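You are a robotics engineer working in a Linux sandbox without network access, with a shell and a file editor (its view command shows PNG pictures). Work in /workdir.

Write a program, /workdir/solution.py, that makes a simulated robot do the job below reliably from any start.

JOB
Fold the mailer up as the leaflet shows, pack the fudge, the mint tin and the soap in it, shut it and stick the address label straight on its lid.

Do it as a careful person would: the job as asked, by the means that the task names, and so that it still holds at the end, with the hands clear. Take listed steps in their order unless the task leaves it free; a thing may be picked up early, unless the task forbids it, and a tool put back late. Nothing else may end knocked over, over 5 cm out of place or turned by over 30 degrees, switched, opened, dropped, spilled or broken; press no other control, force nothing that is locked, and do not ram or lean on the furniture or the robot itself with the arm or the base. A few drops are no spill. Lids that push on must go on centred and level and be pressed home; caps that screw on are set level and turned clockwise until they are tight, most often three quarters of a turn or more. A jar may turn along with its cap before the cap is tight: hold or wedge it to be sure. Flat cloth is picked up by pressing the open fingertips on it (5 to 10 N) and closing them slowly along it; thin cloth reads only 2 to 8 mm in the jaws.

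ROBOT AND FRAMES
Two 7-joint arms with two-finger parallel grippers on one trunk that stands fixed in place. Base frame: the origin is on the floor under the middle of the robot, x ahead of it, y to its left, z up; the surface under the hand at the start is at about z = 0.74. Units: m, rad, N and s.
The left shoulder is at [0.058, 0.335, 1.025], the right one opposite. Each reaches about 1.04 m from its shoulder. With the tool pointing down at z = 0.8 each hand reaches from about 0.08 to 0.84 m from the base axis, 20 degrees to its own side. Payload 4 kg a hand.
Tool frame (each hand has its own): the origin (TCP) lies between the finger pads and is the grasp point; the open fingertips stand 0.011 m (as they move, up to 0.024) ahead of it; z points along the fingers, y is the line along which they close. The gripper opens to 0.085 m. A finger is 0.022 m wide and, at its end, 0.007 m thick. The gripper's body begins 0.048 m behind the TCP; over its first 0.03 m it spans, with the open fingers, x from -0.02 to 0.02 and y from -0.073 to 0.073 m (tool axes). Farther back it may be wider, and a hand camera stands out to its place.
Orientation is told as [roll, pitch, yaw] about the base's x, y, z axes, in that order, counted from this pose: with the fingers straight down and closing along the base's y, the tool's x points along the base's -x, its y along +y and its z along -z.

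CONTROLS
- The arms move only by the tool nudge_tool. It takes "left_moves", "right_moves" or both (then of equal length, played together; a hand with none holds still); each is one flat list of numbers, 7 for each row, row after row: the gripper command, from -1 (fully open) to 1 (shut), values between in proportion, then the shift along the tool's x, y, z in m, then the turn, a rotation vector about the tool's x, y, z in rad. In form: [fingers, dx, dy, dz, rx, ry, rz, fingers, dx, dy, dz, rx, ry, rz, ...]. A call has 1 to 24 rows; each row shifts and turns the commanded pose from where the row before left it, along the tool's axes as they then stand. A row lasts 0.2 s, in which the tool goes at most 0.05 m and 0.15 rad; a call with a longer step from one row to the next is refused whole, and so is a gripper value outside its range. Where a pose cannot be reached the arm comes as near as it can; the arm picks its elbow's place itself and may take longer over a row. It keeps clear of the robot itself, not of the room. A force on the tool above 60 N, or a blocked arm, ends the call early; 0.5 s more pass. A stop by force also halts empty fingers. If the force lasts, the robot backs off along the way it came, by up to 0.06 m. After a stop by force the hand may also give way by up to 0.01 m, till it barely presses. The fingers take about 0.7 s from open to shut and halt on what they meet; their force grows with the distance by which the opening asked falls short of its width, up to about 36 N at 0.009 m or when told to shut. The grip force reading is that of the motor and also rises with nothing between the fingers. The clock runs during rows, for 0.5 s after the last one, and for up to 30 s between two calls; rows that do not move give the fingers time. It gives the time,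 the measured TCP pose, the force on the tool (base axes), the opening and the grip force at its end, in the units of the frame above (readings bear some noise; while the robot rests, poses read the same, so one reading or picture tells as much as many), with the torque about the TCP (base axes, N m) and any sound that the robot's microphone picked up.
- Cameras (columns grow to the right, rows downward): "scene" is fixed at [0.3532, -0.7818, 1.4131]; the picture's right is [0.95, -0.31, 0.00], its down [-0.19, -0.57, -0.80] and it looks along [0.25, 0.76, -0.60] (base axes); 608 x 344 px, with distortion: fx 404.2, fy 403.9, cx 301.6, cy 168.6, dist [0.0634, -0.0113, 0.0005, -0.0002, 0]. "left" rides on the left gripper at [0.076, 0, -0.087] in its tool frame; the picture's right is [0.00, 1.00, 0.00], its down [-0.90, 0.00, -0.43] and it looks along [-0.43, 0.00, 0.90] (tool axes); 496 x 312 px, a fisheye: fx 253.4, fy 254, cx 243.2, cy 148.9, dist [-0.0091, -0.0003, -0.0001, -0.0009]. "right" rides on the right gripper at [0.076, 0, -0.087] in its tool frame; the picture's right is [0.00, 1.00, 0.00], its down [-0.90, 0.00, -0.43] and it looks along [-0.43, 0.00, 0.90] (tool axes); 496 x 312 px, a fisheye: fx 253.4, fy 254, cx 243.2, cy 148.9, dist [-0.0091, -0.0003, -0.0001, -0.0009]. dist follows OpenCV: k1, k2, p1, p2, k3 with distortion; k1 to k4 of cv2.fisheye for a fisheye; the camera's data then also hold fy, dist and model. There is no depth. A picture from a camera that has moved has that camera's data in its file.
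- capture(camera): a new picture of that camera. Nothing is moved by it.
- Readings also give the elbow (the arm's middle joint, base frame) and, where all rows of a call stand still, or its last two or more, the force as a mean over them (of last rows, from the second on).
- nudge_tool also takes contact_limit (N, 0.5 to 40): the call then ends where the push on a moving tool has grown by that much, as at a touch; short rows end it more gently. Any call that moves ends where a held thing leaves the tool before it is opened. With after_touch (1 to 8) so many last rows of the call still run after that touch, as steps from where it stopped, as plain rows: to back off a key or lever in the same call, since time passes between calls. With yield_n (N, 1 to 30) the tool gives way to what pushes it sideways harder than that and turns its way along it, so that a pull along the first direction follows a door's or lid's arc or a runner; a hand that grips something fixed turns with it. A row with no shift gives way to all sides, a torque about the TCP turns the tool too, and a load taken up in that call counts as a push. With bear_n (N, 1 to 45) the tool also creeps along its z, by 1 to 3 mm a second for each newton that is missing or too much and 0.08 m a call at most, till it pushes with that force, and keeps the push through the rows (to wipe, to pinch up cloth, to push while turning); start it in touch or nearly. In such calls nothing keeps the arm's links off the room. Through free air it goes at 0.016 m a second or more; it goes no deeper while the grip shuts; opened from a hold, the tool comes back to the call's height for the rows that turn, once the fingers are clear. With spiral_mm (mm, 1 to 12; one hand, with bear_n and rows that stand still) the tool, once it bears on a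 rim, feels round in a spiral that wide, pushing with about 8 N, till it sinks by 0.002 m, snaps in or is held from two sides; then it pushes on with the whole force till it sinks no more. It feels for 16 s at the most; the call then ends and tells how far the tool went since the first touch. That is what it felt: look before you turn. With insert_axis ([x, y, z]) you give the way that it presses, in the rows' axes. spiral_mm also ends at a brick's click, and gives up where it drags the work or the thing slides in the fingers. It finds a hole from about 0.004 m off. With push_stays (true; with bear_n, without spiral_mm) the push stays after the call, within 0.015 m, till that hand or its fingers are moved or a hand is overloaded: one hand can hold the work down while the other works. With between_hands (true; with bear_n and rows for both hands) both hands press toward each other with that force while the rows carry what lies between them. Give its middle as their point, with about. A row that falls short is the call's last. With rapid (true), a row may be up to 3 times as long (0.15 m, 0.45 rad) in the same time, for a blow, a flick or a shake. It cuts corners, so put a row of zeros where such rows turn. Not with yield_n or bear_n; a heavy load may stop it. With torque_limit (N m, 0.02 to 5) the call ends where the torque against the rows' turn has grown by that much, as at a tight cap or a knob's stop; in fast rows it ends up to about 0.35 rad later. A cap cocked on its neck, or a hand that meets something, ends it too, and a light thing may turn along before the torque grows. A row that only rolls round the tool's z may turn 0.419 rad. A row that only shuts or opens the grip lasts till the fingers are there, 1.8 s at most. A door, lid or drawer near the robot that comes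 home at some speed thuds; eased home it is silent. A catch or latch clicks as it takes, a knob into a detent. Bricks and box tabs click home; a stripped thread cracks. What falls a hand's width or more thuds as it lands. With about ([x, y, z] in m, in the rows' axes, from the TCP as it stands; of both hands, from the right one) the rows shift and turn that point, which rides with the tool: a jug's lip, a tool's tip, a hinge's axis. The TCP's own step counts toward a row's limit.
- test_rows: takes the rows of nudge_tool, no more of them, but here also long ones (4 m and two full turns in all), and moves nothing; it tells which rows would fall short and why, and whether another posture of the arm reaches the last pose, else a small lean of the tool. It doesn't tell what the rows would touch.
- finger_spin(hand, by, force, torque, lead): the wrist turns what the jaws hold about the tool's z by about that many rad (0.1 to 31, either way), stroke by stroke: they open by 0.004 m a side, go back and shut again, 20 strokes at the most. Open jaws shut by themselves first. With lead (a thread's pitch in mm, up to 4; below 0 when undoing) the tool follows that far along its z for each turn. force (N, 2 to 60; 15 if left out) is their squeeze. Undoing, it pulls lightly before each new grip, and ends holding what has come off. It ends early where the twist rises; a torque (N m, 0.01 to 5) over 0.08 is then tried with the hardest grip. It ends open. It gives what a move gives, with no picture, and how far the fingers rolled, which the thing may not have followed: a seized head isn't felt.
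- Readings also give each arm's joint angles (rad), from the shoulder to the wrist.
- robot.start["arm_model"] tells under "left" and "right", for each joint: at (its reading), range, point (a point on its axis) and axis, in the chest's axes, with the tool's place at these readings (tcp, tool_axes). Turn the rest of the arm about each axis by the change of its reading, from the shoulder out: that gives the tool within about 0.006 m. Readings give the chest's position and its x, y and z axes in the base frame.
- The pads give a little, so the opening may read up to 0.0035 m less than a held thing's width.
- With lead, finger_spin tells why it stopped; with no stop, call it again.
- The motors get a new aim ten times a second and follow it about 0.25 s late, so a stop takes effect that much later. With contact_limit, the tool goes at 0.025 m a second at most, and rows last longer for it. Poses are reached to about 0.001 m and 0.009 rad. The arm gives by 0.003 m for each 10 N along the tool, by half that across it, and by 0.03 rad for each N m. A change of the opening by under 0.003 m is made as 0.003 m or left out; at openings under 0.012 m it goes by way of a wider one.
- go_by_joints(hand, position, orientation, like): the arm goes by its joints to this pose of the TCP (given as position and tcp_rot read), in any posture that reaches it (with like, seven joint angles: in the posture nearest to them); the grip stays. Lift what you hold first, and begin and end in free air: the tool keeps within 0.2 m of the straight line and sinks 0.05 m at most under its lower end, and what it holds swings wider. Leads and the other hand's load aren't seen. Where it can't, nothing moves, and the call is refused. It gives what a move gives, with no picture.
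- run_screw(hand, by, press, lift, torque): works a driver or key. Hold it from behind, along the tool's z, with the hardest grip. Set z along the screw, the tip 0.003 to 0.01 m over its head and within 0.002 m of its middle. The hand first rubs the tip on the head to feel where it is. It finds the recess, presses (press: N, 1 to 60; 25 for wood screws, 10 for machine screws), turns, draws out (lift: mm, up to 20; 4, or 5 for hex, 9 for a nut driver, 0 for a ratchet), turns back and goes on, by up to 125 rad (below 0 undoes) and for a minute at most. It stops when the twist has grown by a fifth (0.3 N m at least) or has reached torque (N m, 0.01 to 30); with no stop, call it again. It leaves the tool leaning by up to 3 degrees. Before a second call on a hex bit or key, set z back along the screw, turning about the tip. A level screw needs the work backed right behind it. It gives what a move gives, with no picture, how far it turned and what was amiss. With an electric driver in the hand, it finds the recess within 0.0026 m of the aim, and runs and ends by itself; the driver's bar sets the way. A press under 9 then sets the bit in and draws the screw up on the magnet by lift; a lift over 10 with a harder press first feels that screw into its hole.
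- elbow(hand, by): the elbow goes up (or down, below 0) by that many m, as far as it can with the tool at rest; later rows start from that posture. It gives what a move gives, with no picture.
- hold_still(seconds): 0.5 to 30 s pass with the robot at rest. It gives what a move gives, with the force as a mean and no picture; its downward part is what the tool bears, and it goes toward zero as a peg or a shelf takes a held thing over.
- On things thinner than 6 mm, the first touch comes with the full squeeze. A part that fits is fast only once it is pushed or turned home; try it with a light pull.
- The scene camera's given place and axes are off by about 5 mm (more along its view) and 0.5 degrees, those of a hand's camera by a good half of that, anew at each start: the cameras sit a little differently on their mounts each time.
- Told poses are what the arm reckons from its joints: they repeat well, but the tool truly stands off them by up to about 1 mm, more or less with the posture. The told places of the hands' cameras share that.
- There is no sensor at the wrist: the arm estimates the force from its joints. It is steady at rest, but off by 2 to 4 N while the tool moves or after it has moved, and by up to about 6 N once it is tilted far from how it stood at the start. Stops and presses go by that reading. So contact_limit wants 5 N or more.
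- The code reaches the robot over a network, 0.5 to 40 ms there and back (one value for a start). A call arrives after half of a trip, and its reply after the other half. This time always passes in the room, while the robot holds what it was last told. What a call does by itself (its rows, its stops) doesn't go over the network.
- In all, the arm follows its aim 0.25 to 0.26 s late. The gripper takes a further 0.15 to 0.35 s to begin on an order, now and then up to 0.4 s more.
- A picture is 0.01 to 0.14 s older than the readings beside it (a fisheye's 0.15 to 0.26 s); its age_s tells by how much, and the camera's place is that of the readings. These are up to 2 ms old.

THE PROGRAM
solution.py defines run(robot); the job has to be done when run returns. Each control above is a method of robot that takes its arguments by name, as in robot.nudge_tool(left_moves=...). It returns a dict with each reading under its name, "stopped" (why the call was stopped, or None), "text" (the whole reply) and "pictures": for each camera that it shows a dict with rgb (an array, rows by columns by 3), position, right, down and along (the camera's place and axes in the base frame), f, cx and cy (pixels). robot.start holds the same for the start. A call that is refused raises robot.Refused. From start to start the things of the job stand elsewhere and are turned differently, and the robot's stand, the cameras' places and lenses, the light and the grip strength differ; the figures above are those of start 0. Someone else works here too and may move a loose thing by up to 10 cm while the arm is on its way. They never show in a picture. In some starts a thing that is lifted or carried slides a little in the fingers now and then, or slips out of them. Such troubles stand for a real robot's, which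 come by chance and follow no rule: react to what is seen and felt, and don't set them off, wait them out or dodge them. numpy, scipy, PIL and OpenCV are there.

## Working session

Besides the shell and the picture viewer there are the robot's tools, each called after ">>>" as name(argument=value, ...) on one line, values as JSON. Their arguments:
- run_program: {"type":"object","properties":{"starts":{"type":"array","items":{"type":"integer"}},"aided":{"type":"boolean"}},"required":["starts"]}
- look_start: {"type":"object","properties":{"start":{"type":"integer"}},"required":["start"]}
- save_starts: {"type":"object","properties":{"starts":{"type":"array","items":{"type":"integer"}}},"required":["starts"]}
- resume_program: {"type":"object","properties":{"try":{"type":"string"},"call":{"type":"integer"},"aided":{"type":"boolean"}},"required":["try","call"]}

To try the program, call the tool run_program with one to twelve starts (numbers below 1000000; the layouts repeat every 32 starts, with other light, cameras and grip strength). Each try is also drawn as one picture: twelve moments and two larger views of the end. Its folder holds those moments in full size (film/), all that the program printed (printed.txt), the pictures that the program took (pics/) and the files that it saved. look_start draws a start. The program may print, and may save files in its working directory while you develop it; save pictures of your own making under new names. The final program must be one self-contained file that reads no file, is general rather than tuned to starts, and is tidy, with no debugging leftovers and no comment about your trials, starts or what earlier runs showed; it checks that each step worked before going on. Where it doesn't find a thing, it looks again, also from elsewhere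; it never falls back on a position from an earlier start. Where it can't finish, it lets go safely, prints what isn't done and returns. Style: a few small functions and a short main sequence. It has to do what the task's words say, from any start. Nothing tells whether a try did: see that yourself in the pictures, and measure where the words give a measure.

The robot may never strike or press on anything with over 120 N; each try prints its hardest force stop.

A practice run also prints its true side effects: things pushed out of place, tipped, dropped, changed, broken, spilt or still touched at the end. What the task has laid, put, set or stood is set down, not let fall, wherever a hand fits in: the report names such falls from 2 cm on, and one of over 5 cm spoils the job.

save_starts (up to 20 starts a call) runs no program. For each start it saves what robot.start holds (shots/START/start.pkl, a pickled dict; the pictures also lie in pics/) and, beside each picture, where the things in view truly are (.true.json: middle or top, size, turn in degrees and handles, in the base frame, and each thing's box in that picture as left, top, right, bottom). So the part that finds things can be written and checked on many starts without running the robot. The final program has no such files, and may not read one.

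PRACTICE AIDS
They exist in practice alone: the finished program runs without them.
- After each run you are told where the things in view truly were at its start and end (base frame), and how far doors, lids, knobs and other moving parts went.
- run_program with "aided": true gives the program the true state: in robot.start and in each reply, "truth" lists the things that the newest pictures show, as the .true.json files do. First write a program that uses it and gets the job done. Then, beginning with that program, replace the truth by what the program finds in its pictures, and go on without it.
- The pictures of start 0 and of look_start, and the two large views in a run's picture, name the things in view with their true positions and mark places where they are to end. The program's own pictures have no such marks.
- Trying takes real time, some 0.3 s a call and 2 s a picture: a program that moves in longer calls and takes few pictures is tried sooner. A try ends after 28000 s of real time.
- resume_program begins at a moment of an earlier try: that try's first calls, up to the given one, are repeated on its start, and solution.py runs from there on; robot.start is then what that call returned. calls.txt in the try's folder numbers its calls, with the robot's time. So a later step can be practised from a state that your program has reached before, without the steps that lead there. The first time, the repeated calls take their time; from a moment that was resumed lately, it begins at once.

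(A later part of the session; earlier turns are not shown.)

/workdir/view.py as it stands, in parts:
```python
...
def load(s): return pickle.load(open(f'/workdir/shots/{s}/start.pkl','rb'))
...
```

```bash
cd /workdir && cat hook.py; cat l3; cat x431.py
```

```text
# ======================================================== DEV
import sys, time, pickle, traceback
np.set_printoptions(precision=1, suppress=True, linewidth=200)
LOG = open('log.txt', 'w'); MOV = open('moves.txt', 'w'); SHOTS = []; TR = {}; SEEN = {}; CALLS = [0]
def short(v):
    if isinstance(v, dict): return '{' + ' '.join(f'{k}:{short(x)}' for k, x in v.items()) + '}'
    return f'{v:.4g}' if isinstance(v, float) else str(v)
def log(*a):
    for f in (LOG, MOV): print(*map(short, a), file=f, flush=True)
KEY = {'front wall': ('wall', -1), 'back wall': ('wall', 1), 'lid': ('lid',), 'tuck flap': ('flap',)}
for _s, _n in HANDS.items():
    KEY.update({f'{_n} front ear': ('ear', _s, -1), f'{_n} back ear': ('ear', _s, 1), f'{_n} outer wall': ('outer', _s), f'{_n} wall top': ('top', _s), f'{_n} inner wall': ('inner', _s), f'{_n} lid wing': ('wing', _s)})
def nm(k): return {('wall', -1): 'F', ('wall', 1): 'B', ('lid',): 'Lid', ('flap',): 'T'}.get(k) or 'L R'[k[1] + 1] + ('f b'[k[2] + 1] if len(k) > 2 else '') + k[0][0]
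class Spy:
    def __init__(s, robot): s.r = robot; s.start = robot.start; s.Refused = robot.Refused; s.told = {}; s.t = 0
    def __getattr__(s, name):
        def call(**k):
            r = getattr(s.r, name)(**k); CALLS[0] += 1; s.t = r.get('time_s', s.t)
            T = {t['name']: t for t in r.get('truth', [])}; TR.update(T)
            if name != 'capture': SEEN.clear()
            SEEN.update(T)
            f = sys._getframe(1); w = []
            while f and len(w) < 2:
                if f.f_code.co_name not in ('play', 'move', 'go', 'wait', 'views', '<lambda>', 'look2'): w.append(f'{f.f_code.co_name}:{f.f_lineno}')
                f = f.f_back
            if name == 'capture':
                SHOTS.append(dict(r['pictures'][k['camera']], truth=r.get('truth'), cam=k['camera'], t=s.t, call=CALLS[0], where=w[0])); return r
            o = f"{CALLS[0]} {'<'.join(w)} t{s.t:.0f}"
            for h, n in HANDS.items():
                if n + '_moves' in k or k.get('hand') == n:
                    o += f" {n[0]}:e" + ','.join(f'{v:.0f}' for v in (r[n + '_position'] - point(BOT.aim[h])) * 1000) + ' F' + ','.join(f'{v:.0f}' for v in r[n + '_ft_force']) + f" w{r[n + '_opening'] * 1000:.0f} g{r[n + '_grip_force']:.0f}"
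                    o += ' J' + ','.join(f'{v:.1f}' for v in r[n + '_joint angles'])
            if 'mailer' in T:
                m = T['mailer']; v = (*m['centre'][:2], m['yaw'], m['tilt'])
                if v != s.told.get('m'): o += f' | {v}'; s.told['m'] = v
            for n, t in T.items():
                if 'now' in t and abs(t['now'] - s.told.get(n, 0)) > (0.05 if 'roll_in' in w[0] else 0.9): o += f" {nm(KEY[n[7:]])}={t['now']:.{int('roll_in' in w[0])}f}"; s.told[n] = t['now']
            print(o, file=MOV, flush=True)
            for l in r['text'].split('\n'):
                if not l.startswith(('time_s', 'left_', 'right_', 'chest', 'left joints allow', 'right joints allow')): log(f'   >> {CALLS[0]}', w[0], l[:200])
            return r
        return call
_look = Bot.look
def look2(s, *creases, **k):
    try: return _look(s, *creases, **k)
    finally:
        m = s.mailer; o = f"  look {CALLS[0]} t{s.robot.t:.0f} ({m['x'] * 1000:.0f},{m['y'] * 1000:.0f},{wrap(m['yaw']):.1f}) q{m['agreement']:.2f}"
        if 'mailer' in SEEN: t = SEEN['mailer']; o += f" err {(m['x'] - t['centre'][0]) * 1000:.1f},{(m['y'] - t['centre'][1]) * 1000:.1f},{wrap(m['yaw'] - t['yaw']):.1f}"
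        true = {KEY[n[7:]]: t['now'] for n, t in SEEN.items() if 'now' in t}
        log(o, *[f"{nm(c)}={m.get(c, 0):.0f}" + (f'/{true[c]:.0f}' if c in true else '') for c in creases])
        for p in SHOTS[-len(k.get('hands', HANDS)):]: p.update(state=dict(m), creases=creases)
Bot.look = look2
_init = Bot.__init__
def init2(s, robot):
    global BOT
    BOT = s; _init(s, Spy(robot))
    if RESUME: s.__dict__.update(min(map(pickle.loads, RESUME), key=lambda d: sum(norm(d['aim'][h] - s.aim[h]) * 0.05 + norm(point(d['aim'][h] - s.aim[h])) for h in HANDS))); CALLS[0] = s.calls
Bot.__init__ = init2
def mark(name):
    BOT.calls = CALLS[0]; log(f'== {name} call {CALLS[0]} t{BOT.robot.t:.0f}')
    pickle.dump({k: v for k, v in BOT.__dict__.items() if k not in ('robot', 'reading')}, open(f'state{CALLS[0]}.pkl', 'wb'))
_run = run
def run(robot):
    t0 = time.time()
    try: _run(robot)
    except Exception: log('EXC', *[f'{f.name}:{f.lineno}' for f in traceback.extract_tb(sys.exc_info()[2])], repr(sys.exc_info()[1]))
    finally: mark('end'); pickle.dump((SHOTS, BOT.mounts), open('shots2.pkl', 'wb')); log('real', time.time() - t0)
#!/bin/sh
cat $(ls -d /workdir/runs/* | tail -1)/log.txt | grep -v -E ">>|==" | sed -e 's/ r \[[^]]*\] w6. F\[[^]]*\]//' -e 's/, \[0.[78].., 0.8..\]//g' -e 's/, None, None//' | cut -c1-${1:-170}
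def from_truth(bot):
    bot.wait(0.5); bot.mailer = dict(x=0.534, y=0.0238, yaw=-91.4)
def STEPS():
    def one(bot):
        from_truth(bot)
        place = bot.box @ LABEL_PLACE; a = 7
        end = lambda roll: by_tab(roll, 0.087 * (1 - cos(a)), 0.087 * sin(a), 50)
        roll = min((0, 10, -10, 20, -20, 30), key=lambda r: norm(twist(place @ end(r), bot.aim[RIGHT])))
        aim = bot.aim[RIGHT] @ inv(end(roll)); log(roll, point(inv(place) @ aim) * 1000)
        bot.opening = {LEFT: OPEN, RIGHT: SHUT}; show(bot, 'laid')
        hold(bot, LEFT, on_label(bot, 0, 0.025, 0), SPREAD); show(bot, 'held')
        bot.go(RIGHT, 0.012, bot.aim[RIGHT] @ shift(y=0.006)); show(bot, 'opened')
        bot.go(RIGHT, aim @ by_tab(roll, -0.03, 0.025, 50) @ shift(y=0.006), step=0.005); show(bot, 'drawn')
        bot.go(RIGHT, aim @ by_tab(roll, -0.05, 0.08), bot.perch(RIGHT)); show(bot, 'away')
        with rim_held(bot):
            show(bot, 'rim')
            rub_label(bot)
        tip_slow(bot, [20, 35, 50], False)
    return [one]
def withdraw(bot): bot.move({h: [shift(y=-h * 0.25) @ up(bot.aim[h], 0.1) @ turn('y', 0)] for h in HANDS})
```

```bash
cd /workdir && cat src/3_arms.py src/7_shut.py src/9_main.py
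```

```text
# ---------------------------------------------------------------- moving

OPEN, SHUT = 0.085, 0.0
DOWN = turn('y', 180)
SHOULDER = np.array([0.058, 0.335, 1.025])
POSTURE = [-0.3, 0.4, -0.7, 1.3, 0.3, 1.6, 2.6]


def tip_ahead(opening):
    """How far the fingertips stand ahead of the TCP."""
    return np.sqrt(0.0575 ** 2 - (opening / 2 - 0.0057) ** 2) - 0.033


def tip(x=0, y=0, z=0, spin=0, lean_x=0, lean_y=0, opening=SHUT):
    """The tool's pose with the fingertips at x, y, z and the wrist leaning toward X and Y.

    With no spin the fingers close along X and the camera is on the -Y side."""
    return (shift(x, y, z) @ turn('x', -lean_y) @ turn('y', lean_x) @ turn('z', spin + 90) @ DOWN
            @ shift(z=-tip_ahead(opening)))


def back(pose, by):
    return pose @ shift(z=-by)


def up(pose, by):
    return shift(z=by) @ pose


def spun(pose, by):
    return frame((turn('z', by) @ pose)[:3, :3], point(pose))


def spin_of(hand, pose):
    """The pose's spin, within the range of this hand's wrist."""
    return -hand * wrap(-hand * np.degrees(np.arctan2(-pose[1, 0] - pose[0, 1], pose[1, 1] - pose[0, 0])), -70)


def path(hand, start, goal, step):
    """Poses from start to goal, at most step m apart, that spin the wrist the way round that it can go."""
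    by = spin_of(hand, goal) - spin_of(hand, start)
    if abs(by) > 100:
        halfway = spun(blend(start, spun(goal, -by), 0.5), by / 2)
        return path(hand, start, halfway, step) + path(hand, halfway, goal, step)
    length, angle = norm(point(goal) - point(start)), norm(twist(start, goal))
    count = int(np.ceil(max(1, length / step, angle / min(0.145, 8 * step))))
    return [blend(start, goal, (i + 1) / count) for i in range(count)]


def stretch(hand, pose):
    """How far the wrist is from the shoulder at this pose."""
    return norm(point(pose, z=-0.3095) - SHOULDER * [1, -hand, 1])


def leaning(hand, pose):
    """The pose with the wrist leaning toward the shoulder, about the fingertips, as far as the reach needs."""
    pivot = point(pose, z=0.022)
    out = (pivot - SHOULDER * [1, -hand, 1]) * [1, 1, 0]
    tilt = np.cross(out, [0, 0, 1]) / norm(out) * max(stretch(hand, pose) - 0.69, 0) / 0.32
    return frame(cv2.Rodrigues(tilt)[0], pivot) @ shift(*-pivot) @ pose


def overview(hand, x=0.3):
    return on_table(0.43, 0.03) @ tip(hand * x, 0, 0.46, lean_y=-5)


class Bot:
    """The robot, with what it was last told and what it knows of the mailer."""

    def __init__(self, robot):
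        self.robot, self.reading, self.heard = robot, robot.start, ''
        self.aim = {hand: self.pose(hand) for hand in HANDS}
        self.opening = dict.fromkeys(HANDS, OPEN)
        self.mounts, self.mailer = {}, {}
        self.taken = {}  # for a hand that carries something, the pose at which it took it
        self.edge = self.end = self.feeder = None  # x of the table's near edge, y of its left end and of the feeder's
        self.flat_place = self.far_place = self.place = self.packing_place = None  # where the mailer is worked on

    @property
    def box(self):
        return on_table(self.mailer['x'], self.mailer['y'], self.mailer['yaw'])

    def note(self, reading):
        self.reading = reading
        self.heard += ' '.join(re.findall(r'heard:.*', reading['text']))

    def read(self, hand, what):
        return self.reading[f'{HANDS[hand]}_{what}']

    def pose(self, hand):
        rotation = Rotation.from_euler('xyz', self.read(hand, 'tcp_rot')).as_matrix()
        return frame(rotation, self.read(hand, 'position')) @ DOWN

    def rows(self, hand, way, step):
        """Cut a way of poses and openings into (opening, pose) rows."""
        rows = [(self.opening[hand], self.aim[hand])]
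        for goal in way:
            opening, last = rows[-1]
            rows += [(goal, last)] if np.isscalar(goal) else [(opening, pose) for pose in path(hand, last, goal, step)]
        return rows[1:]

    def play(self, rows):
        """Send as many rows as a call takes. Returns how many are done."""
        count, moves = min(24, max(map(len, rows.values()))), {}
        for hand, own in rows.items():
            moves[HANDS[hand] + '_moves'] = numbers = []
            for i in range(count):
                self.opening[hand], goal = own[i] if i < len(own) else (self.opening[hand], self.aim[hand])
                row = np.round([*point(inv(self.aim[hand]) @ goal), *twist(self.aim[hand], goal)], 4)
                numbers += [float(1 - 2 * self.opening[hand] / OPEN), *row.tolist()]
                self.aim[hand] = self.aim[hand] @ frame(cv2.Rodrigues(row[3:])[0], row[:3])
        self.note(self.robot.nudge_tool(**moves))
        text, stopped = self.reading['text'], self.reading['stopped']
        for hand in HANDS:
            if stopped or f'{HANDS[hand]} hand out of reach' in text:
                self.aim[hand] = self.pose(hand)
        if any(float(by) > 0.015 for by in re.findall(r'short by ([\d.]+) m', text)):
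            raise Failed('a pose is out of reach')
        if stopped and 'left the tool' not in stopped:
            raise Blocked(stopped)
        if stopped and self.taken:
            self.taken = {}
            raise Slipped(stopped)
        return int((re.findall(r'stopped in row (\d+)', text) or [count])[0]) - 1 if stopped else count

    def move(self, ways, step=0.04):
        """Move the hands together, each along its way of poses and openings, by step m in a row."""
        todo = {hand: self.rows(hand, way, step) for hand, way in ways.items()}
        ends = {hand: todo.get(hand, [(self.opening[hand], self.aim[hand])])[-1:] for hand in HANDS}
        while todo:
            done = self.play(todo)
            todo = {hand: rows[done:] for hand, rows in todo.items() if rows[done:]}
            if self.reading['stopped']:  # that slackens a hand that only holds, too
                todo = {**ends, **todo}
            for hand, rows in todo.items():
                opening, goal = rows[0]
                todo[hand] = [(opening, pose) for pose in path(hand, self.aim[hand], goal, 1.05 * step)] + rows[1:]

    def go(self, hand, *way, step=0.04):
        self.move({hand: way}, step)

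    def wait(self, seconds):
        self.note(self.robot.hold_still(seconds=seconds))

    def views(self, *hands):
        """Pictures from hands that rest in free air, where their aims can be put right, too."""
        self.wait(0.5)
        self.aim.update({hand: blend(self.aim[hand], self.pose(hand), 0.4) for hand in hands or HANDS})
        return [View(hand, self.robot.capture(camera=HANDS[hand])['pictures'][HANDS[hand]], self.mounts)
                for hand in hands or HANDS]

    def home(self, hand):
        """Go high over the table, with the elbow out and the wrist's whole turn ahead."""
        if np.abs(np.subtract(self.read(hand, 'joint angles'), POSTURE))[[0, 2, 6]].max() < 1.4:
            return self.go(hand, overview(hand))
        angles = Rotation.from_matrix((overview(hand) @ DOWN)[:3, :3]).as_euler('xyz')
        self.reading = self.robot.go_by_joints(hand=HANDS[hand], position=point(overview(hand)).tolist(),
                                               orientation=angles.tolist(), like=POSTURE)
        self.wait(0.5)
        self.aim[hand] = self.pose(hand)

    def perch(self, hand):
        """Where a hand waits beside the mailer, with its camera on it."""
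        return on_table(self.mailer['x'], self.mailer['y']) @ tip(hand * 0.25, -0.02, 0.25, 0, hand * 28)

    def park(self, *hands):
        self.move({hand: [self.perch(hand)] for hand in hands or HANDS})

    def look(self, *creases, hands=tuple(HANDS)):
        """Measure where the mailer is, and the angles of these creases."""
        for height in (0, 0.08):
            self.move({hand: [up(self.perch(hand), height)] for hand in hands})
            views = self.views(*hands)
            state = track(views, 'mailer', self.mailer, creases)
            if state['agreement'] < 0.92:
                again = [track(views, 'mailer', s, creases) for s in (state, find(views, 'mailer', self.mailer)) if s]
                state = best([state, *again], 0.7)
            if state:
                self.mailer = state
                return views
        raise Failed('the mailer is not seen')



# ---------------------------------------------------------------- shutting the lid

LID, FLAP, WINGS = ('lid',), ('flap',), [('wing', side) for side in HANDS]
LID_HINGE, LID_TOP = shift(0, 0.059, 0.07025), 0.0715


def fold_flap(bot):
    """Pinch the flap from the left and roll it forward."""
    def at(a):
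        return box @ LID_HINGE @ shift(z=0.1147) @ turn('x', a) @ tip(-0.05, 0, 0.026, 90, -68)

    box, now = bot.box, bot.mailer.get(FLAP, 0)
    clear = box @ tip(-0.24, 0, 0.24, 90, -30)
    bot.go(LEFT, 0.04, clear, back(at(now), 0.08), back(at(now), 0.08), at(now))
    bot.go(LEFT, SHUT)
    bot.go(LEFT, *map(at, np.linspace(now, 105, 15)[1:]))
    bot.wait(SET)
    bot.go(LEFT, *map(at, range(96, 71, -8)))
    bot.go(LEFT, 0.04)
    bot.go(LEFT, back(at(72), 0.12), back(at(0), 0.12), clear)
    bot.mailer[FLAP] = 62
    bot.look(LID, FLAP, hands=[LEFT])
    return bot.mailer[FLAP] > 50


def fold_wing(bot, side):
    """Sweep one of the lid's wings forward and in."""
    def at(a):
        x, y = 0.087 + 0.045 * cos(a) + 0.009 * sin(a), 0.059 - 0.045 * sin(a) + 0.011 * cos(a)
        heading = turn('z', -side * np.interp(a, [0, 150], [-5, 40]))
        return box @ shift(side * x, y, 0.125) @ heading @ tip(lean_x=side * 60)

    box = bot.box
    bot.go(side, SHUT, back(at(-30), 0.08))
    bot.go(side, at(-30), *map(at, range(-30, 171, 10)))
    bot.wait(SET)
    bot.go(side, *map(at, range(130, 69, -20)), back(at(70), 0.1))
    bot.mailer['wing', side] = 90
    bot.look(LID, ('wing', side), hands=[side])
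    return bot.mailer['wing', side] > 80


def clamp_front(bot):
    """Hold the mailer by its front wall, with the left hand."""
    pose = bot.box @ tip(-0.04, -0.059, 0.035, 90, -25)
    bot.go(LEFT, 0.03, back(pose, 0.12), back(pose, 0.06), back(pose, 0.06), pose)
    bot.go(LEFT, SHUT)
    bot.go(LEFT, up(pose, -0.004), step=0.005)


@contextlib.contextmanager
def rim_held(bot):
    """Meanwhile the right hand holds the mailer down by the top of its right wall."""
    clear, rim_top = bot.box @ tip(0.24, -0.03, 0.2, 90, 10), bot.box @ tip(0.1, -0.005, 0.07, 90, 30, opening=0.06)
    bot.go(RIGHT, 0.06, clear, back(rim_top, 0.055), up(rim_top, 0.01))
    bot.go(RIGHT, up(rim_top, -0.012), step=0.005)
    yield
    bot.go(RIGHT, back(rim_top, 0.1), clear)


def shut_lid(bot):
    """Keep the flap tucked in between the open fingers while they swing the lid down, then press it home."""
    def on_flap(a):
        _, y, z = point(LID_HINGE @ shift(z=0.1147) @ turn('x', a), 0, CARD / 2, 0.04)
        return box @ tip(-0.015, y + gap / 2 + 0.0075 * (a < 90), z, 90, opening=gap)

    def astride(a):
        lid, slope = min(a, 45), min(a, 45) + 38
        r = (gap - CARD / 2 * (sin(slope) + 1 / cos(lid))) / (cos(slope) + sin(slope) * sin(lid) / cos(lid))
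        _, y, z = point(turn('x', lid) @ shift(z=0.1147) @ turn('x', 128), 0, CARD / 2, r)
        return box @ LID_HINGE @ turn('x', a - lid) @ tip(-0.015, y + gap / 2, z, 90, opening=gap)

    def on_lid(a, opening=0.072):
        _, y, z = point(LID_HINGE @ turn('x', a), 0, CARD / 2, 0.058)
        return box @ tip(-0.015, y, z, 90, 0, np.interp(a, [70, 78], [-25, 0]), opening) @ shift(y=opening / 2)

    box, gap = bot.box, 0.045
    bot.go(LEFT, gap, up(bot.perch(LEFT), 0.03), up(on_flap(60), 0.04))
    with rim_held(bot):
        bot.go(LEFT, *map(on_flap, range(60, 101, 10)), astride(10))
        bot.go(LEFT, *map(astride, np.linspace(13, 70, 20)), step=0.01)
        for a, opening in np.linspace((70, gap), (78, 0.072), 7)[1:]:
            bot.go(LEFT, opening, on_lid(a, opening))
        bot.go(LEFT, *map(on_lid, range(80, 91, 2)), up(on_lid(90), -0.01), step=0.005)
        bot.wait(SET)
        bot.go(LEFT, up(on_lid(90), 0.1))
    bot.mailer.update({LID: 90, FLAP: 90})
    bot.look(LID)
    return bot.mailer[LID] > 84


def shut_mailer(bot):
    clamp(bot, RIGHT)
    bot.look(LID, hands=[LEFT])
    until(fold_flap, bot)
    until(fold_wing, bot, LEFT)
    let_go(bot, RIGHT)
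    bot.look(LID, FLAP, *WINGS)
    clamp_front(bot)
    bot.look(LID, hands=[RIGHT])
    until(fold_wing, bot, RIGHT)
    let_go(bot, LEFT)
    bot.look(LID, FLAP, *WINGS)
    mark('wings')  # DEV
    until(shut_lid, bot, tries=1)


# ---------------------------------------------------------------- the job

def withdraw(bot):
    """Put back what a hand still carries, let go of the mailer and take the hands clear."""
    for hand in HANDS:
        with contextlib.suppress(Failed, bot.robot.Refused):
            if hand in bot.taken:
                pose = bot.taken.pop(hand)
                bot.go(hand, up(bot.aim[hand], 0.08), up(pose, 0.1), pose, step=0.02)
                bot.go(hand, bot.opening[hand] + 0.025)
            if point(bot.aim[hand])[2] < TABLE + 0.23:
                let_go(bot, hand)
                bot.go(hand, shift(y=-hand * 0.1) @ bot.aim[hand])
            bot.go(hand, overview(hand))


def run(robot):
    bot = Bot(robot)
    steps = [lay_out, fold_tray, pack_goods, shut_mailer, label_mailer]
    steps = globals().get('STEPS', lambda: steps)()  # DEV
    try:
        while steps:
            steps[0](bot)
            mark(steps[0].__name__)  # DEV
            del steps[0]
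    except (Failed, robot.Refused) as why:
        log('FAILED', *[f'{f.name}:{f.lineno}' for f in traceback.extract_tb(sys.exc_info()[2])], why)  # DEV
        print(f'Stopped: {why}. Not done:', ', '.join(step.__name__.replace('_', ' ') for step in steps))
    withdraw(bot)
```

```bash
cd /workdir && cat src/5_fold.py
```

```text
# ---------------------------------------------------------------- folding the tray

SET = 8  # seconds for which a crease is held bent past its angle, since card springs back
PRESS = 47  # N with which tabs are pressed home
WALLS = ('wall', FRONT), ('wall', BACK)
EARS = [('ear', side, end) for side in HANDS for end in (FRONT, BACK)]


def hold(bot, hand, pose, opening, push=0.012):
    """Press on the card that the fingertips touch at this pose."""
    bot.go(hand, opening, up(pose, 0.1), up(pose, 0.012))
    bot.go(hand, up(pose, -push), step=0.006)


def let_go(bot, hand):
    """Open, if shut on card, and draw the hand back along its fingers."""
    if 0.001 < bot.read(hand, 'opening') < 0.025:
        bot.go(hand, 0.04)
    bot.go(hand, back(bot.aim[hand], 0.1))


def lift_edge(bot, hand, hinge, along, length, spin):
    """Feel for the table beside a flat panel, then bend the panel up by rubbing the fingertip up its edge."""
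    def at(a, r):
        return hinge @ tip(r * cos(a) + 0.0075, along, r * sin(a) - 0.0022, spin)

    start = at(0, length + 0.008)
    bot.go(hand, SHUT, up(start, 0.1), up(start, 0.01))
    bot.go(hand, up(start, -0.003), step=0.004)
    log('   felt', (point(bot.pose(hand)) - point(start))[2] * 1000)  # DEV
    hinge = up(hinge, (point(bot.pose(hand)) - point(start))[2] - 0.001)
    arc = np.degrees(np.r_[0, 0, np.arange(0.01, length * 1.5, 0.015)] / length)
    with contextlib.suppress(Blocked):  # the fingertip may catch on the edge; the caller looks at what came of it
        bot.go(hand, at(0, length + 0.008), at(0, length),
               *[at(a, length - np.interp(a, [20, 70], [0.007, 0.004])) for a in (*arc, 90)])
        bot.go(hand, at(75, length))
    bot.go(hand, at(60, length + 0.02))


def push_over(bot, hand, at, radius, way_in, angle):
    """Get a fingertip under a lifted panel and push it over. at(d, z) is d outside the hinge and z high."""
    def arc(start, stop):
        return [at(radius * cos(a), radius * sin(a) + 0.002) for a in np.linspace(start, stop, 6)]

    bot.go(hand, up(at(*way_in[0]), 0.06), at(*way_in[0]))
    bot.go(hand, *[at(*p) for p in way_in[1:]], at(0, radius + 0.002), step=0.015)
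    bot.go(hand, *arc(100, angle))
    bot.wait(SET)
    bot.go(hand, *arc(angle - 12, 80), at(0.02, 0.11))


def lift_ear(bot, end):
    """Bend a wall's left ear up a little, as a handle."""
    box, ear = bot.box, ('ear', LEFT, end)
    way = [box @ tip(-0.22, 0, 0.2, 90), box @ tip(-0.17, end * 0.088, 0.12, 180)]
    bot.go(LEFT, SHUT, *way)
    hold(bot, RIGHT, box @ tip(0, end * 0.088, 0.0055, 0, 25), SHUT)
    lift_edge(bot, LEFT, box @ ear_hinge(LEFT, end, 0), -end * 0.029, 0.053, 0)
    bot.go(LEFT, *way[::-1])
    let_go(bot, RIGHT)
    bot.mailer[ear] = 40
    bot.look(ear)
    return bot.mailer[ear] > 25


def raise_wall(bot, end):
    """Pinch the lifted ear and swing its wall up and over."""
    def at(a):
        plate = ear_hinge(LEFT, end, a) @ fold(np.interp(a, [0, 80, 100, 147], [45, 0, -3, -18]))
        pinch = shift(0.016, -end * 0.038) @ turn('z', -end * 22) @ fold(90) @ turn('z', -end * 90)
        return back(box @ plate @ pinch, tip_ahead(SHUT))

    box, ear, now = bot.box, ('ear', LEFT, end), bot.mailer.get(('wall', end), 0)
    clear = box @ tip(-0.24, 0, 0.2, 90, -20)
    bot.go(LEFT, 0.025, clear, back(at(now), 0.06))
    bot.go(LEFT, at(now), step=0.015)
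    bot.go(LEFT, SHUT)
    bot.go(LEFT, *map(at, np.linspace(now, 146, 19)[1:]))
    bot.wait(SET)
    bot.go(LEFT, *map(at, np.linspace(134, 82, 9)))
    bot.go(LEFT, 0.04)
    bot.go(LEFT, back(at(82), 0.06), clear)
    bot.mailer.update({('wall', end): 80, ear: 5})
    bot.look(('wall', end), ear)
    return bot.mailer['wall', end] > 73


def fold_ears(bot, side):
    """Sweep the two ears of one side inward, while the other hand holds the base."""
    def at(end, a, r=0.042):
        x, y, _ = point(ear_hinge(side, end, 85) @ fold(a), r, 0, -0.009)
        heading = turn('z', -side * end * np.interp(a, [0, 150], [-15, 25]))
        spin = -side * np.interp(a, [0, 60], [20, 0]) * (end == BACK)
        z = np.interp(a, [0, 90], [0.012, 0.02])
        return box @ shift(x, y, z) @ heading @ tip(0, 0, 0, spin, side * (47 + 5 * end))

    box, ears = bot.box, [('ear', side, FRONT), ('ear', side, BACK)]
    hold(bot, -side, box @ tip(0.04 if side == LEFT else -0.025, -0.005, 0.005, 0, 0, -12, 0.04), 0.04)
    for ear in ears:
        if bot.mailer.get(ear, 0) < 70:
            start = at(ear[2], -45, 0.05)
            bot.go(side, SHUT, up(back(start, 0.08), 0.04))
            bot.go(side, start, start, *[at(ear[2], a) for a in range(-20, 161, 10)])
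            bot.wait(SET)
            bot.go(side, *[at(ear[2], a) for a in range(130, 69, -20)], back(at(ear[2], 70), 0.12))
            bot.mailer[ear] = 90
    bot.park(side)
    bot.go(-side, up(bot.aim[-side], 0.12))
    bot.look(*WALLS, *ears)
    return all(bot.mailer[ear] > 70 for ear in ears)


def pull_upright(bot, end):
    """Pull a wall that leans out upright by its left ear."""
    def at(a):
        return (bot.box @ wall_hinge(end) @ fold(a - 90) @ inv(wall_hinge(end))
                @ tip(-0.095, end * 0.022, 0.04, 0, 0, -15 if end == BACK else 10))

    now = bot.mailer['wall', end]
    bot.go(LEFT, 0.04, back(at(now), 0.08), back(at(now), 0.05), back(at(now), 0.05), at(now))
    bot.go(LEFT, SHUT)
    bot.go(LEFT, *map(at, np.linspace(now, 94, 6)))
    bot.wait(1)
    bot.go(LEFT, 0.04)
    bot.go(LEFT, back(at(94), 0.08))
    bot.mailer['wall', end] = 82
    bot.look(*WALLS, *EARS)
    return bot.mailer['wall', end] > 73


def clamp(bot, side):
    """Hold the mailer by what stands on one side: its finished wall, or its two ears."""
    def at(z, y=0.008):
        return bot.box @ tip(side * 0.095, y, z, 0, 0, -25)

    bot.go(side, 0.04, at(0.13, -0.02), at(0.09, -0.01), at(0.09, -0.01), at(0.022))
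    bot.go(side, SHUT)
    bot.go(side, at(0.018), step=0.005)


def bend_inner(bot, side):
    """Crease a side's inner wall so that it stands up."""
    box, inner = bot.box, ('inner', side)
    if bot.mailer.get(inner, 0) < 25:
        lift_edge(bot, side, box @ side_hinge(side) @ shift(0.0759), 0, 0.0653, 90 * side - 90)
    push_over(bot, side, lambda d, z: box @ tip(side * (0.1817 + d), 0, z, 0, side * 15), 0.04,
              [(0.075, 0.015), (0.06, 0.015), (0.045, 0.022), (0.025, 0.036)], 170)
    bot.mailer[inner] = 90
    bot.look(*WALLS, inner, hands=[side])
    return bot.mailer[inner] > 65


def lift_outer(bot, side):
    """Lift a side's outer wall by the inner one, far enough for a finger to get under it."""
    def at(outer, inner, r=0.042):
        x, _, z = point(side_hinge(side) @ fold(outer) @ shift(0.0759) @ fold(inner), r)
        return bot.box @ tip(x, -0.01, z, 0, -side * (outer + inner - 90))

    bot.go(side, 0.05, at(0, 90, 0.092), at(0, 90, 0.092), at(0, 90))
    bot.go(side, SHUT)
    bot.go(side, *[at(a, 90 - 0.58 * a) for a in range(4, 49, 4)])
    bot.go(side, 0.045)
    bot.go(side, bot.box @ tip(side * 0.125, -0.01, 0.14))
    bot.mailer['outer', side] = 25
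    bot.look(*WALLS, ('outer', side), ('inner', side), hands=[side])
    return bot.mailer['outer', side] > 10


def roll_in(bot, side):
    """Raise the outer wall with one finger, roll the inner wall in with the other and press its tabs home."""
    def outside(x, z, opening, lean=0):
        y = np.interp(z, [0.02, 0.05], [0.012, 0]) * (lean == 0)
        return (box @ tip(side * (0.0995 + x), y, z, 0, side * lean, lean / 3 - 20, opening)
                @ shift(y=side * opening / 2))

    def under(a, opening):
        return outside(0.064 * cos(a), 0.06 * sin(a), opening, 60)

    def inside(x, z, opening=0.019):
        return box @ tip(side * x, 0.012, z, 0, -side * 4, -24, opening) @ shift(y=-side * opening / 2)

    box = bot.box
    bot.go(side, OPEN, *[outside(x, z, OPEN, 60) for x, z in ((0.14, 0.11), (0.125, 0.013), (0.11, 0.013))])
    bot.go(side, under(13, OPEN), step=0.02)
    bot.go(side, *[under(a, OPEN) for a in range(20, 61, 10)])
    bot.go(side, 0.036, *[under(60, opening) for opening in (OPEN, 0.06, 0.036)])
    bot.go(side, *[under(a, 0.036) for a in (70, 80, 90)])
    bot.go(side, *[outside(0, 0.05 + lean / 6000, 0.036, lean) for lean in range(55, -1, -5)])
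    bot.go(side, outside(0, 0.04, 0.036), outside(0, 0.022, 0.036), step=0.008)
    bot.go(side, SHUT, *[outside(0, 0.022, opening) for opening in np.linspace(0.036, 0.009, 5)])
    bot.wait(4)
    bot.go(side, 0.019, inside(0.092, 0.02))
    bot.go(side, inside(0.1, 0.02))
    bot.go(side, inside(0.1, 0.003), 0.013, step=0.004)
    for z in np.arange(0, -0.025, -0.003):
        if norm(bot.read(side, 'ft_force')) < PRESS:
            bot.go(side, inside(0.1, z))
    bot.wait(3)
    bot.go(side, inside(0.091, 0.02))
    bot.go(side, 0.04)
    bot.go(side, inside(0.075, 0.12, 0.04))
    bot.mailer.update({(crease, side): 90 for crease in ('outer', 'top', 'inner')})
    bot.look(('wall', BACK), ('outer', side), hands=[side])
    return 'click' in bot.heard and bot.mailer['outer', side] > 60


def until(step, bot, *args, tries=3):
    """Repeat a step until its own check finds it done."""
    if not any(step(bot, *args) for _ in range(tries)):
        raise Failed(f"{step.__name__.replace('_', ' ')} did not work")
    mark(step.__name__ + str(args))  # DEV


def fold_side(bot, side):
    clamp(bot, -side)
    bot.look(*WALLS, hands=[side])
    bot.heard = ''
    for step in (bend_inner, lift_outer, roll_in):
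        until(step, bot, side)
    if side == LEFT:  # pressing the other ears down draws the front and back walls in against the finished side
        bot.go(RIGHT, up(bot.aim[RIGHT], -0.018), bot.aim[RIGHT], step=0.003)
    else:
        bot.go(LEFT, up(bot.packing_place @ inv(bot.box) @ bot.aim[LEFT], 0.003), step=0.012)
        bot.mailer.update(x=point(bot.packing_place)[0], y=point(bot.packing_place)[1], yaw=-90)
    let_go(bot, -side)
    bot.look(*WALLS, ('outer', side))


def fold_tray(bot):
    for end, next_place in ((BACK, bot.far_place), (FRONT, bot.place)):
        until(lift_ear, bot, end)
        until(raise_wall, bot, end)
        slide(bot, next_place, *WALLS)
    for side in HANDS:
        until(fold_ears, bot, side)
    for end in (BACK, FRONT):
        until(pull_upright, bot, end)
    for side in HANDS:
        fold_side(bot, side)
        mark('side')  # DEV
```

View /workdir/runs/136_start448/film.png

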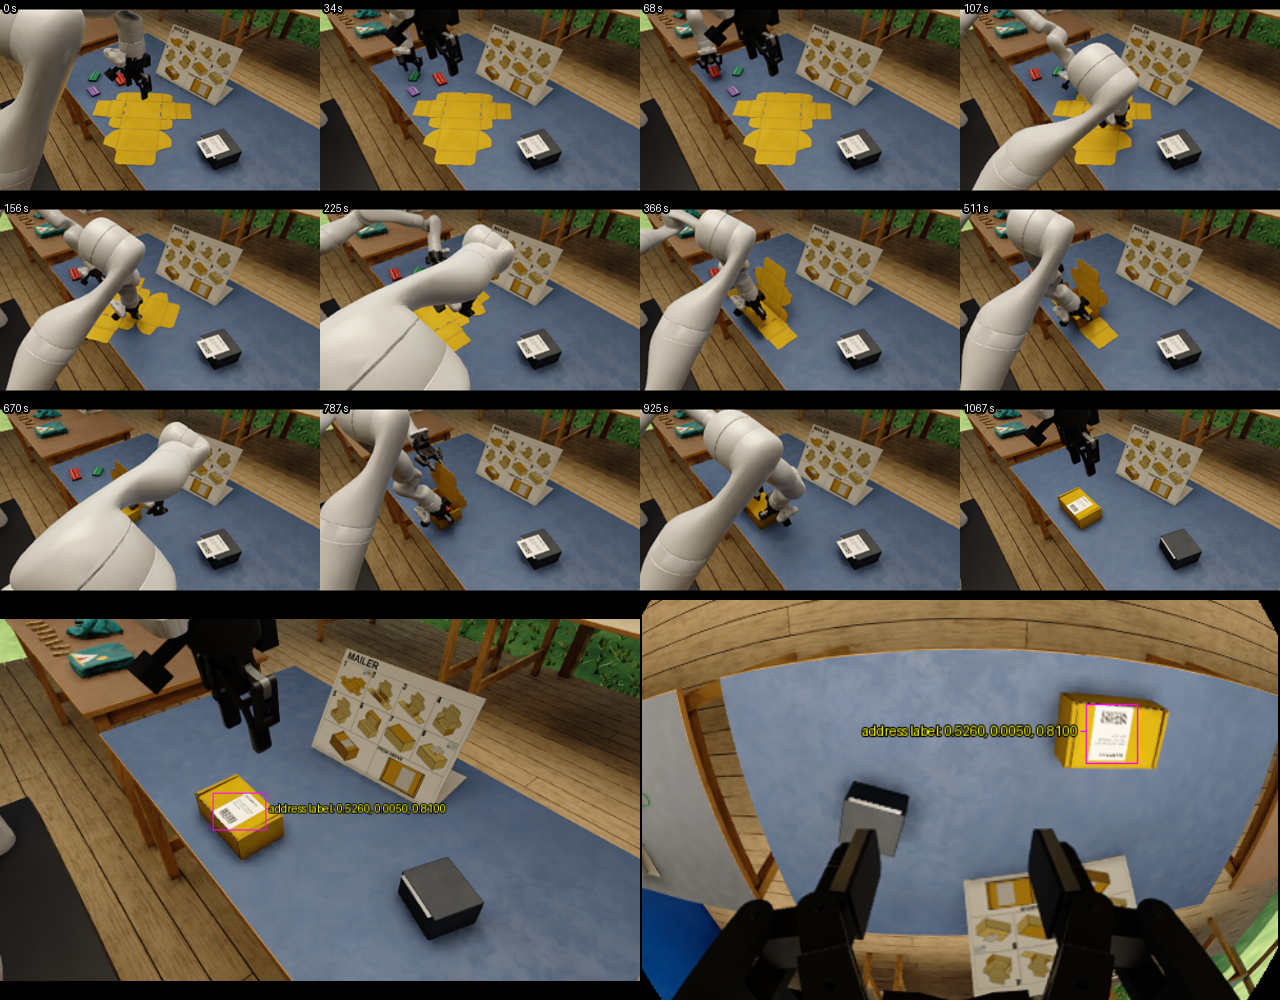

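```bash
cd /workdir; python3 - <<'E'
import json,glob
for f in sorted(glob.glob('shots/*/pics/*.true.json')+glob.glob('shots/*/*.true.json'))[:3]:
    d=json.load(open(f))
    L=d if isinstance(d,list) else d.get('things',d)
    for t in L:
        if 'label' in t['name'] or 'leaf' in t['name']: print(f,t)
E
```

```text
shots/0/pics/000_left.true.json {'name': 'address label', 'centre': [0.684, -0.423, 0.816], 'size': [0.076, 0.1, 0.0], 'yaw': -108.0, 'tilt': 0, 'foot_top_z': [0.815, 0.816], 'box': [-32, 175, -6, 218]}
shots/0/pics/000_right.true.json {'name': 'address label', 'centre': [0.684, -0.423, 0.816], 'size': [0.076, 0.1, 0.0], 'yaw': -108.0, 'tilt': 0, 'foot_top_z': [0.815, 0.816], 'box': [70, 191, 105, 235]}
shots/0/pics/000_scene.true.json {'name': 'address label', 'centre': [0.684, -0.423, 0.816], 'size': [0.076, 0.1, 0.0], 'yaw': -108.0, 'tilt': 0, 'foot_top_z': [0.815, 0.816], 'box': [389, 274, 457, 312]}
```

```bash
cd /workdir && ls shots | tr '\n' ' '; ls runs/136_start448/film; python3 - <<'E'
import cv2,glob,numpy as np
I=[]
for d in sorted(glob.glob('runs/123_*')+glob.glob('runs/135_*')+glob.glob('runs/136_*'))[:32]:
    im=cv2.imread(sorted(glob.glob(d+'/film/*.png'))[-1])
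    h,w=im.shape[:2]
    c=im[int(h*0.0):int(h*0.62),int(w*0.3):int(w*0.9)]
    I.append(cv2.putText(cv2.resize(c,(384,224)),d.split('start')[1],(3,20),0,.6,(0,0,255),2))
print(im.shape)
cv2.imwrite('v/leaf.png',np.vstack([np.hstack(I[i:i+4]) for i in range(0,32,4)]))
E
```

```text
0 1 10 11 12 13 14 15 16 17 18 19 2 20 200 201 202 203 204 205 206 207 208 209 21 210 211 212 213 214 215 216 217 218 219 22 23 24 25 26 27 28 29 3 30 31 4 5 6 7 8 9 00_0s.png
01_34s.png
02_68s.png
03_107s.png
04_156s.png
05_225s.png
06_366s.png
07_511s.png
08_670s.png
09_787s.png
10_925s.png
11_1067s.png
(400, 640, 3)
```

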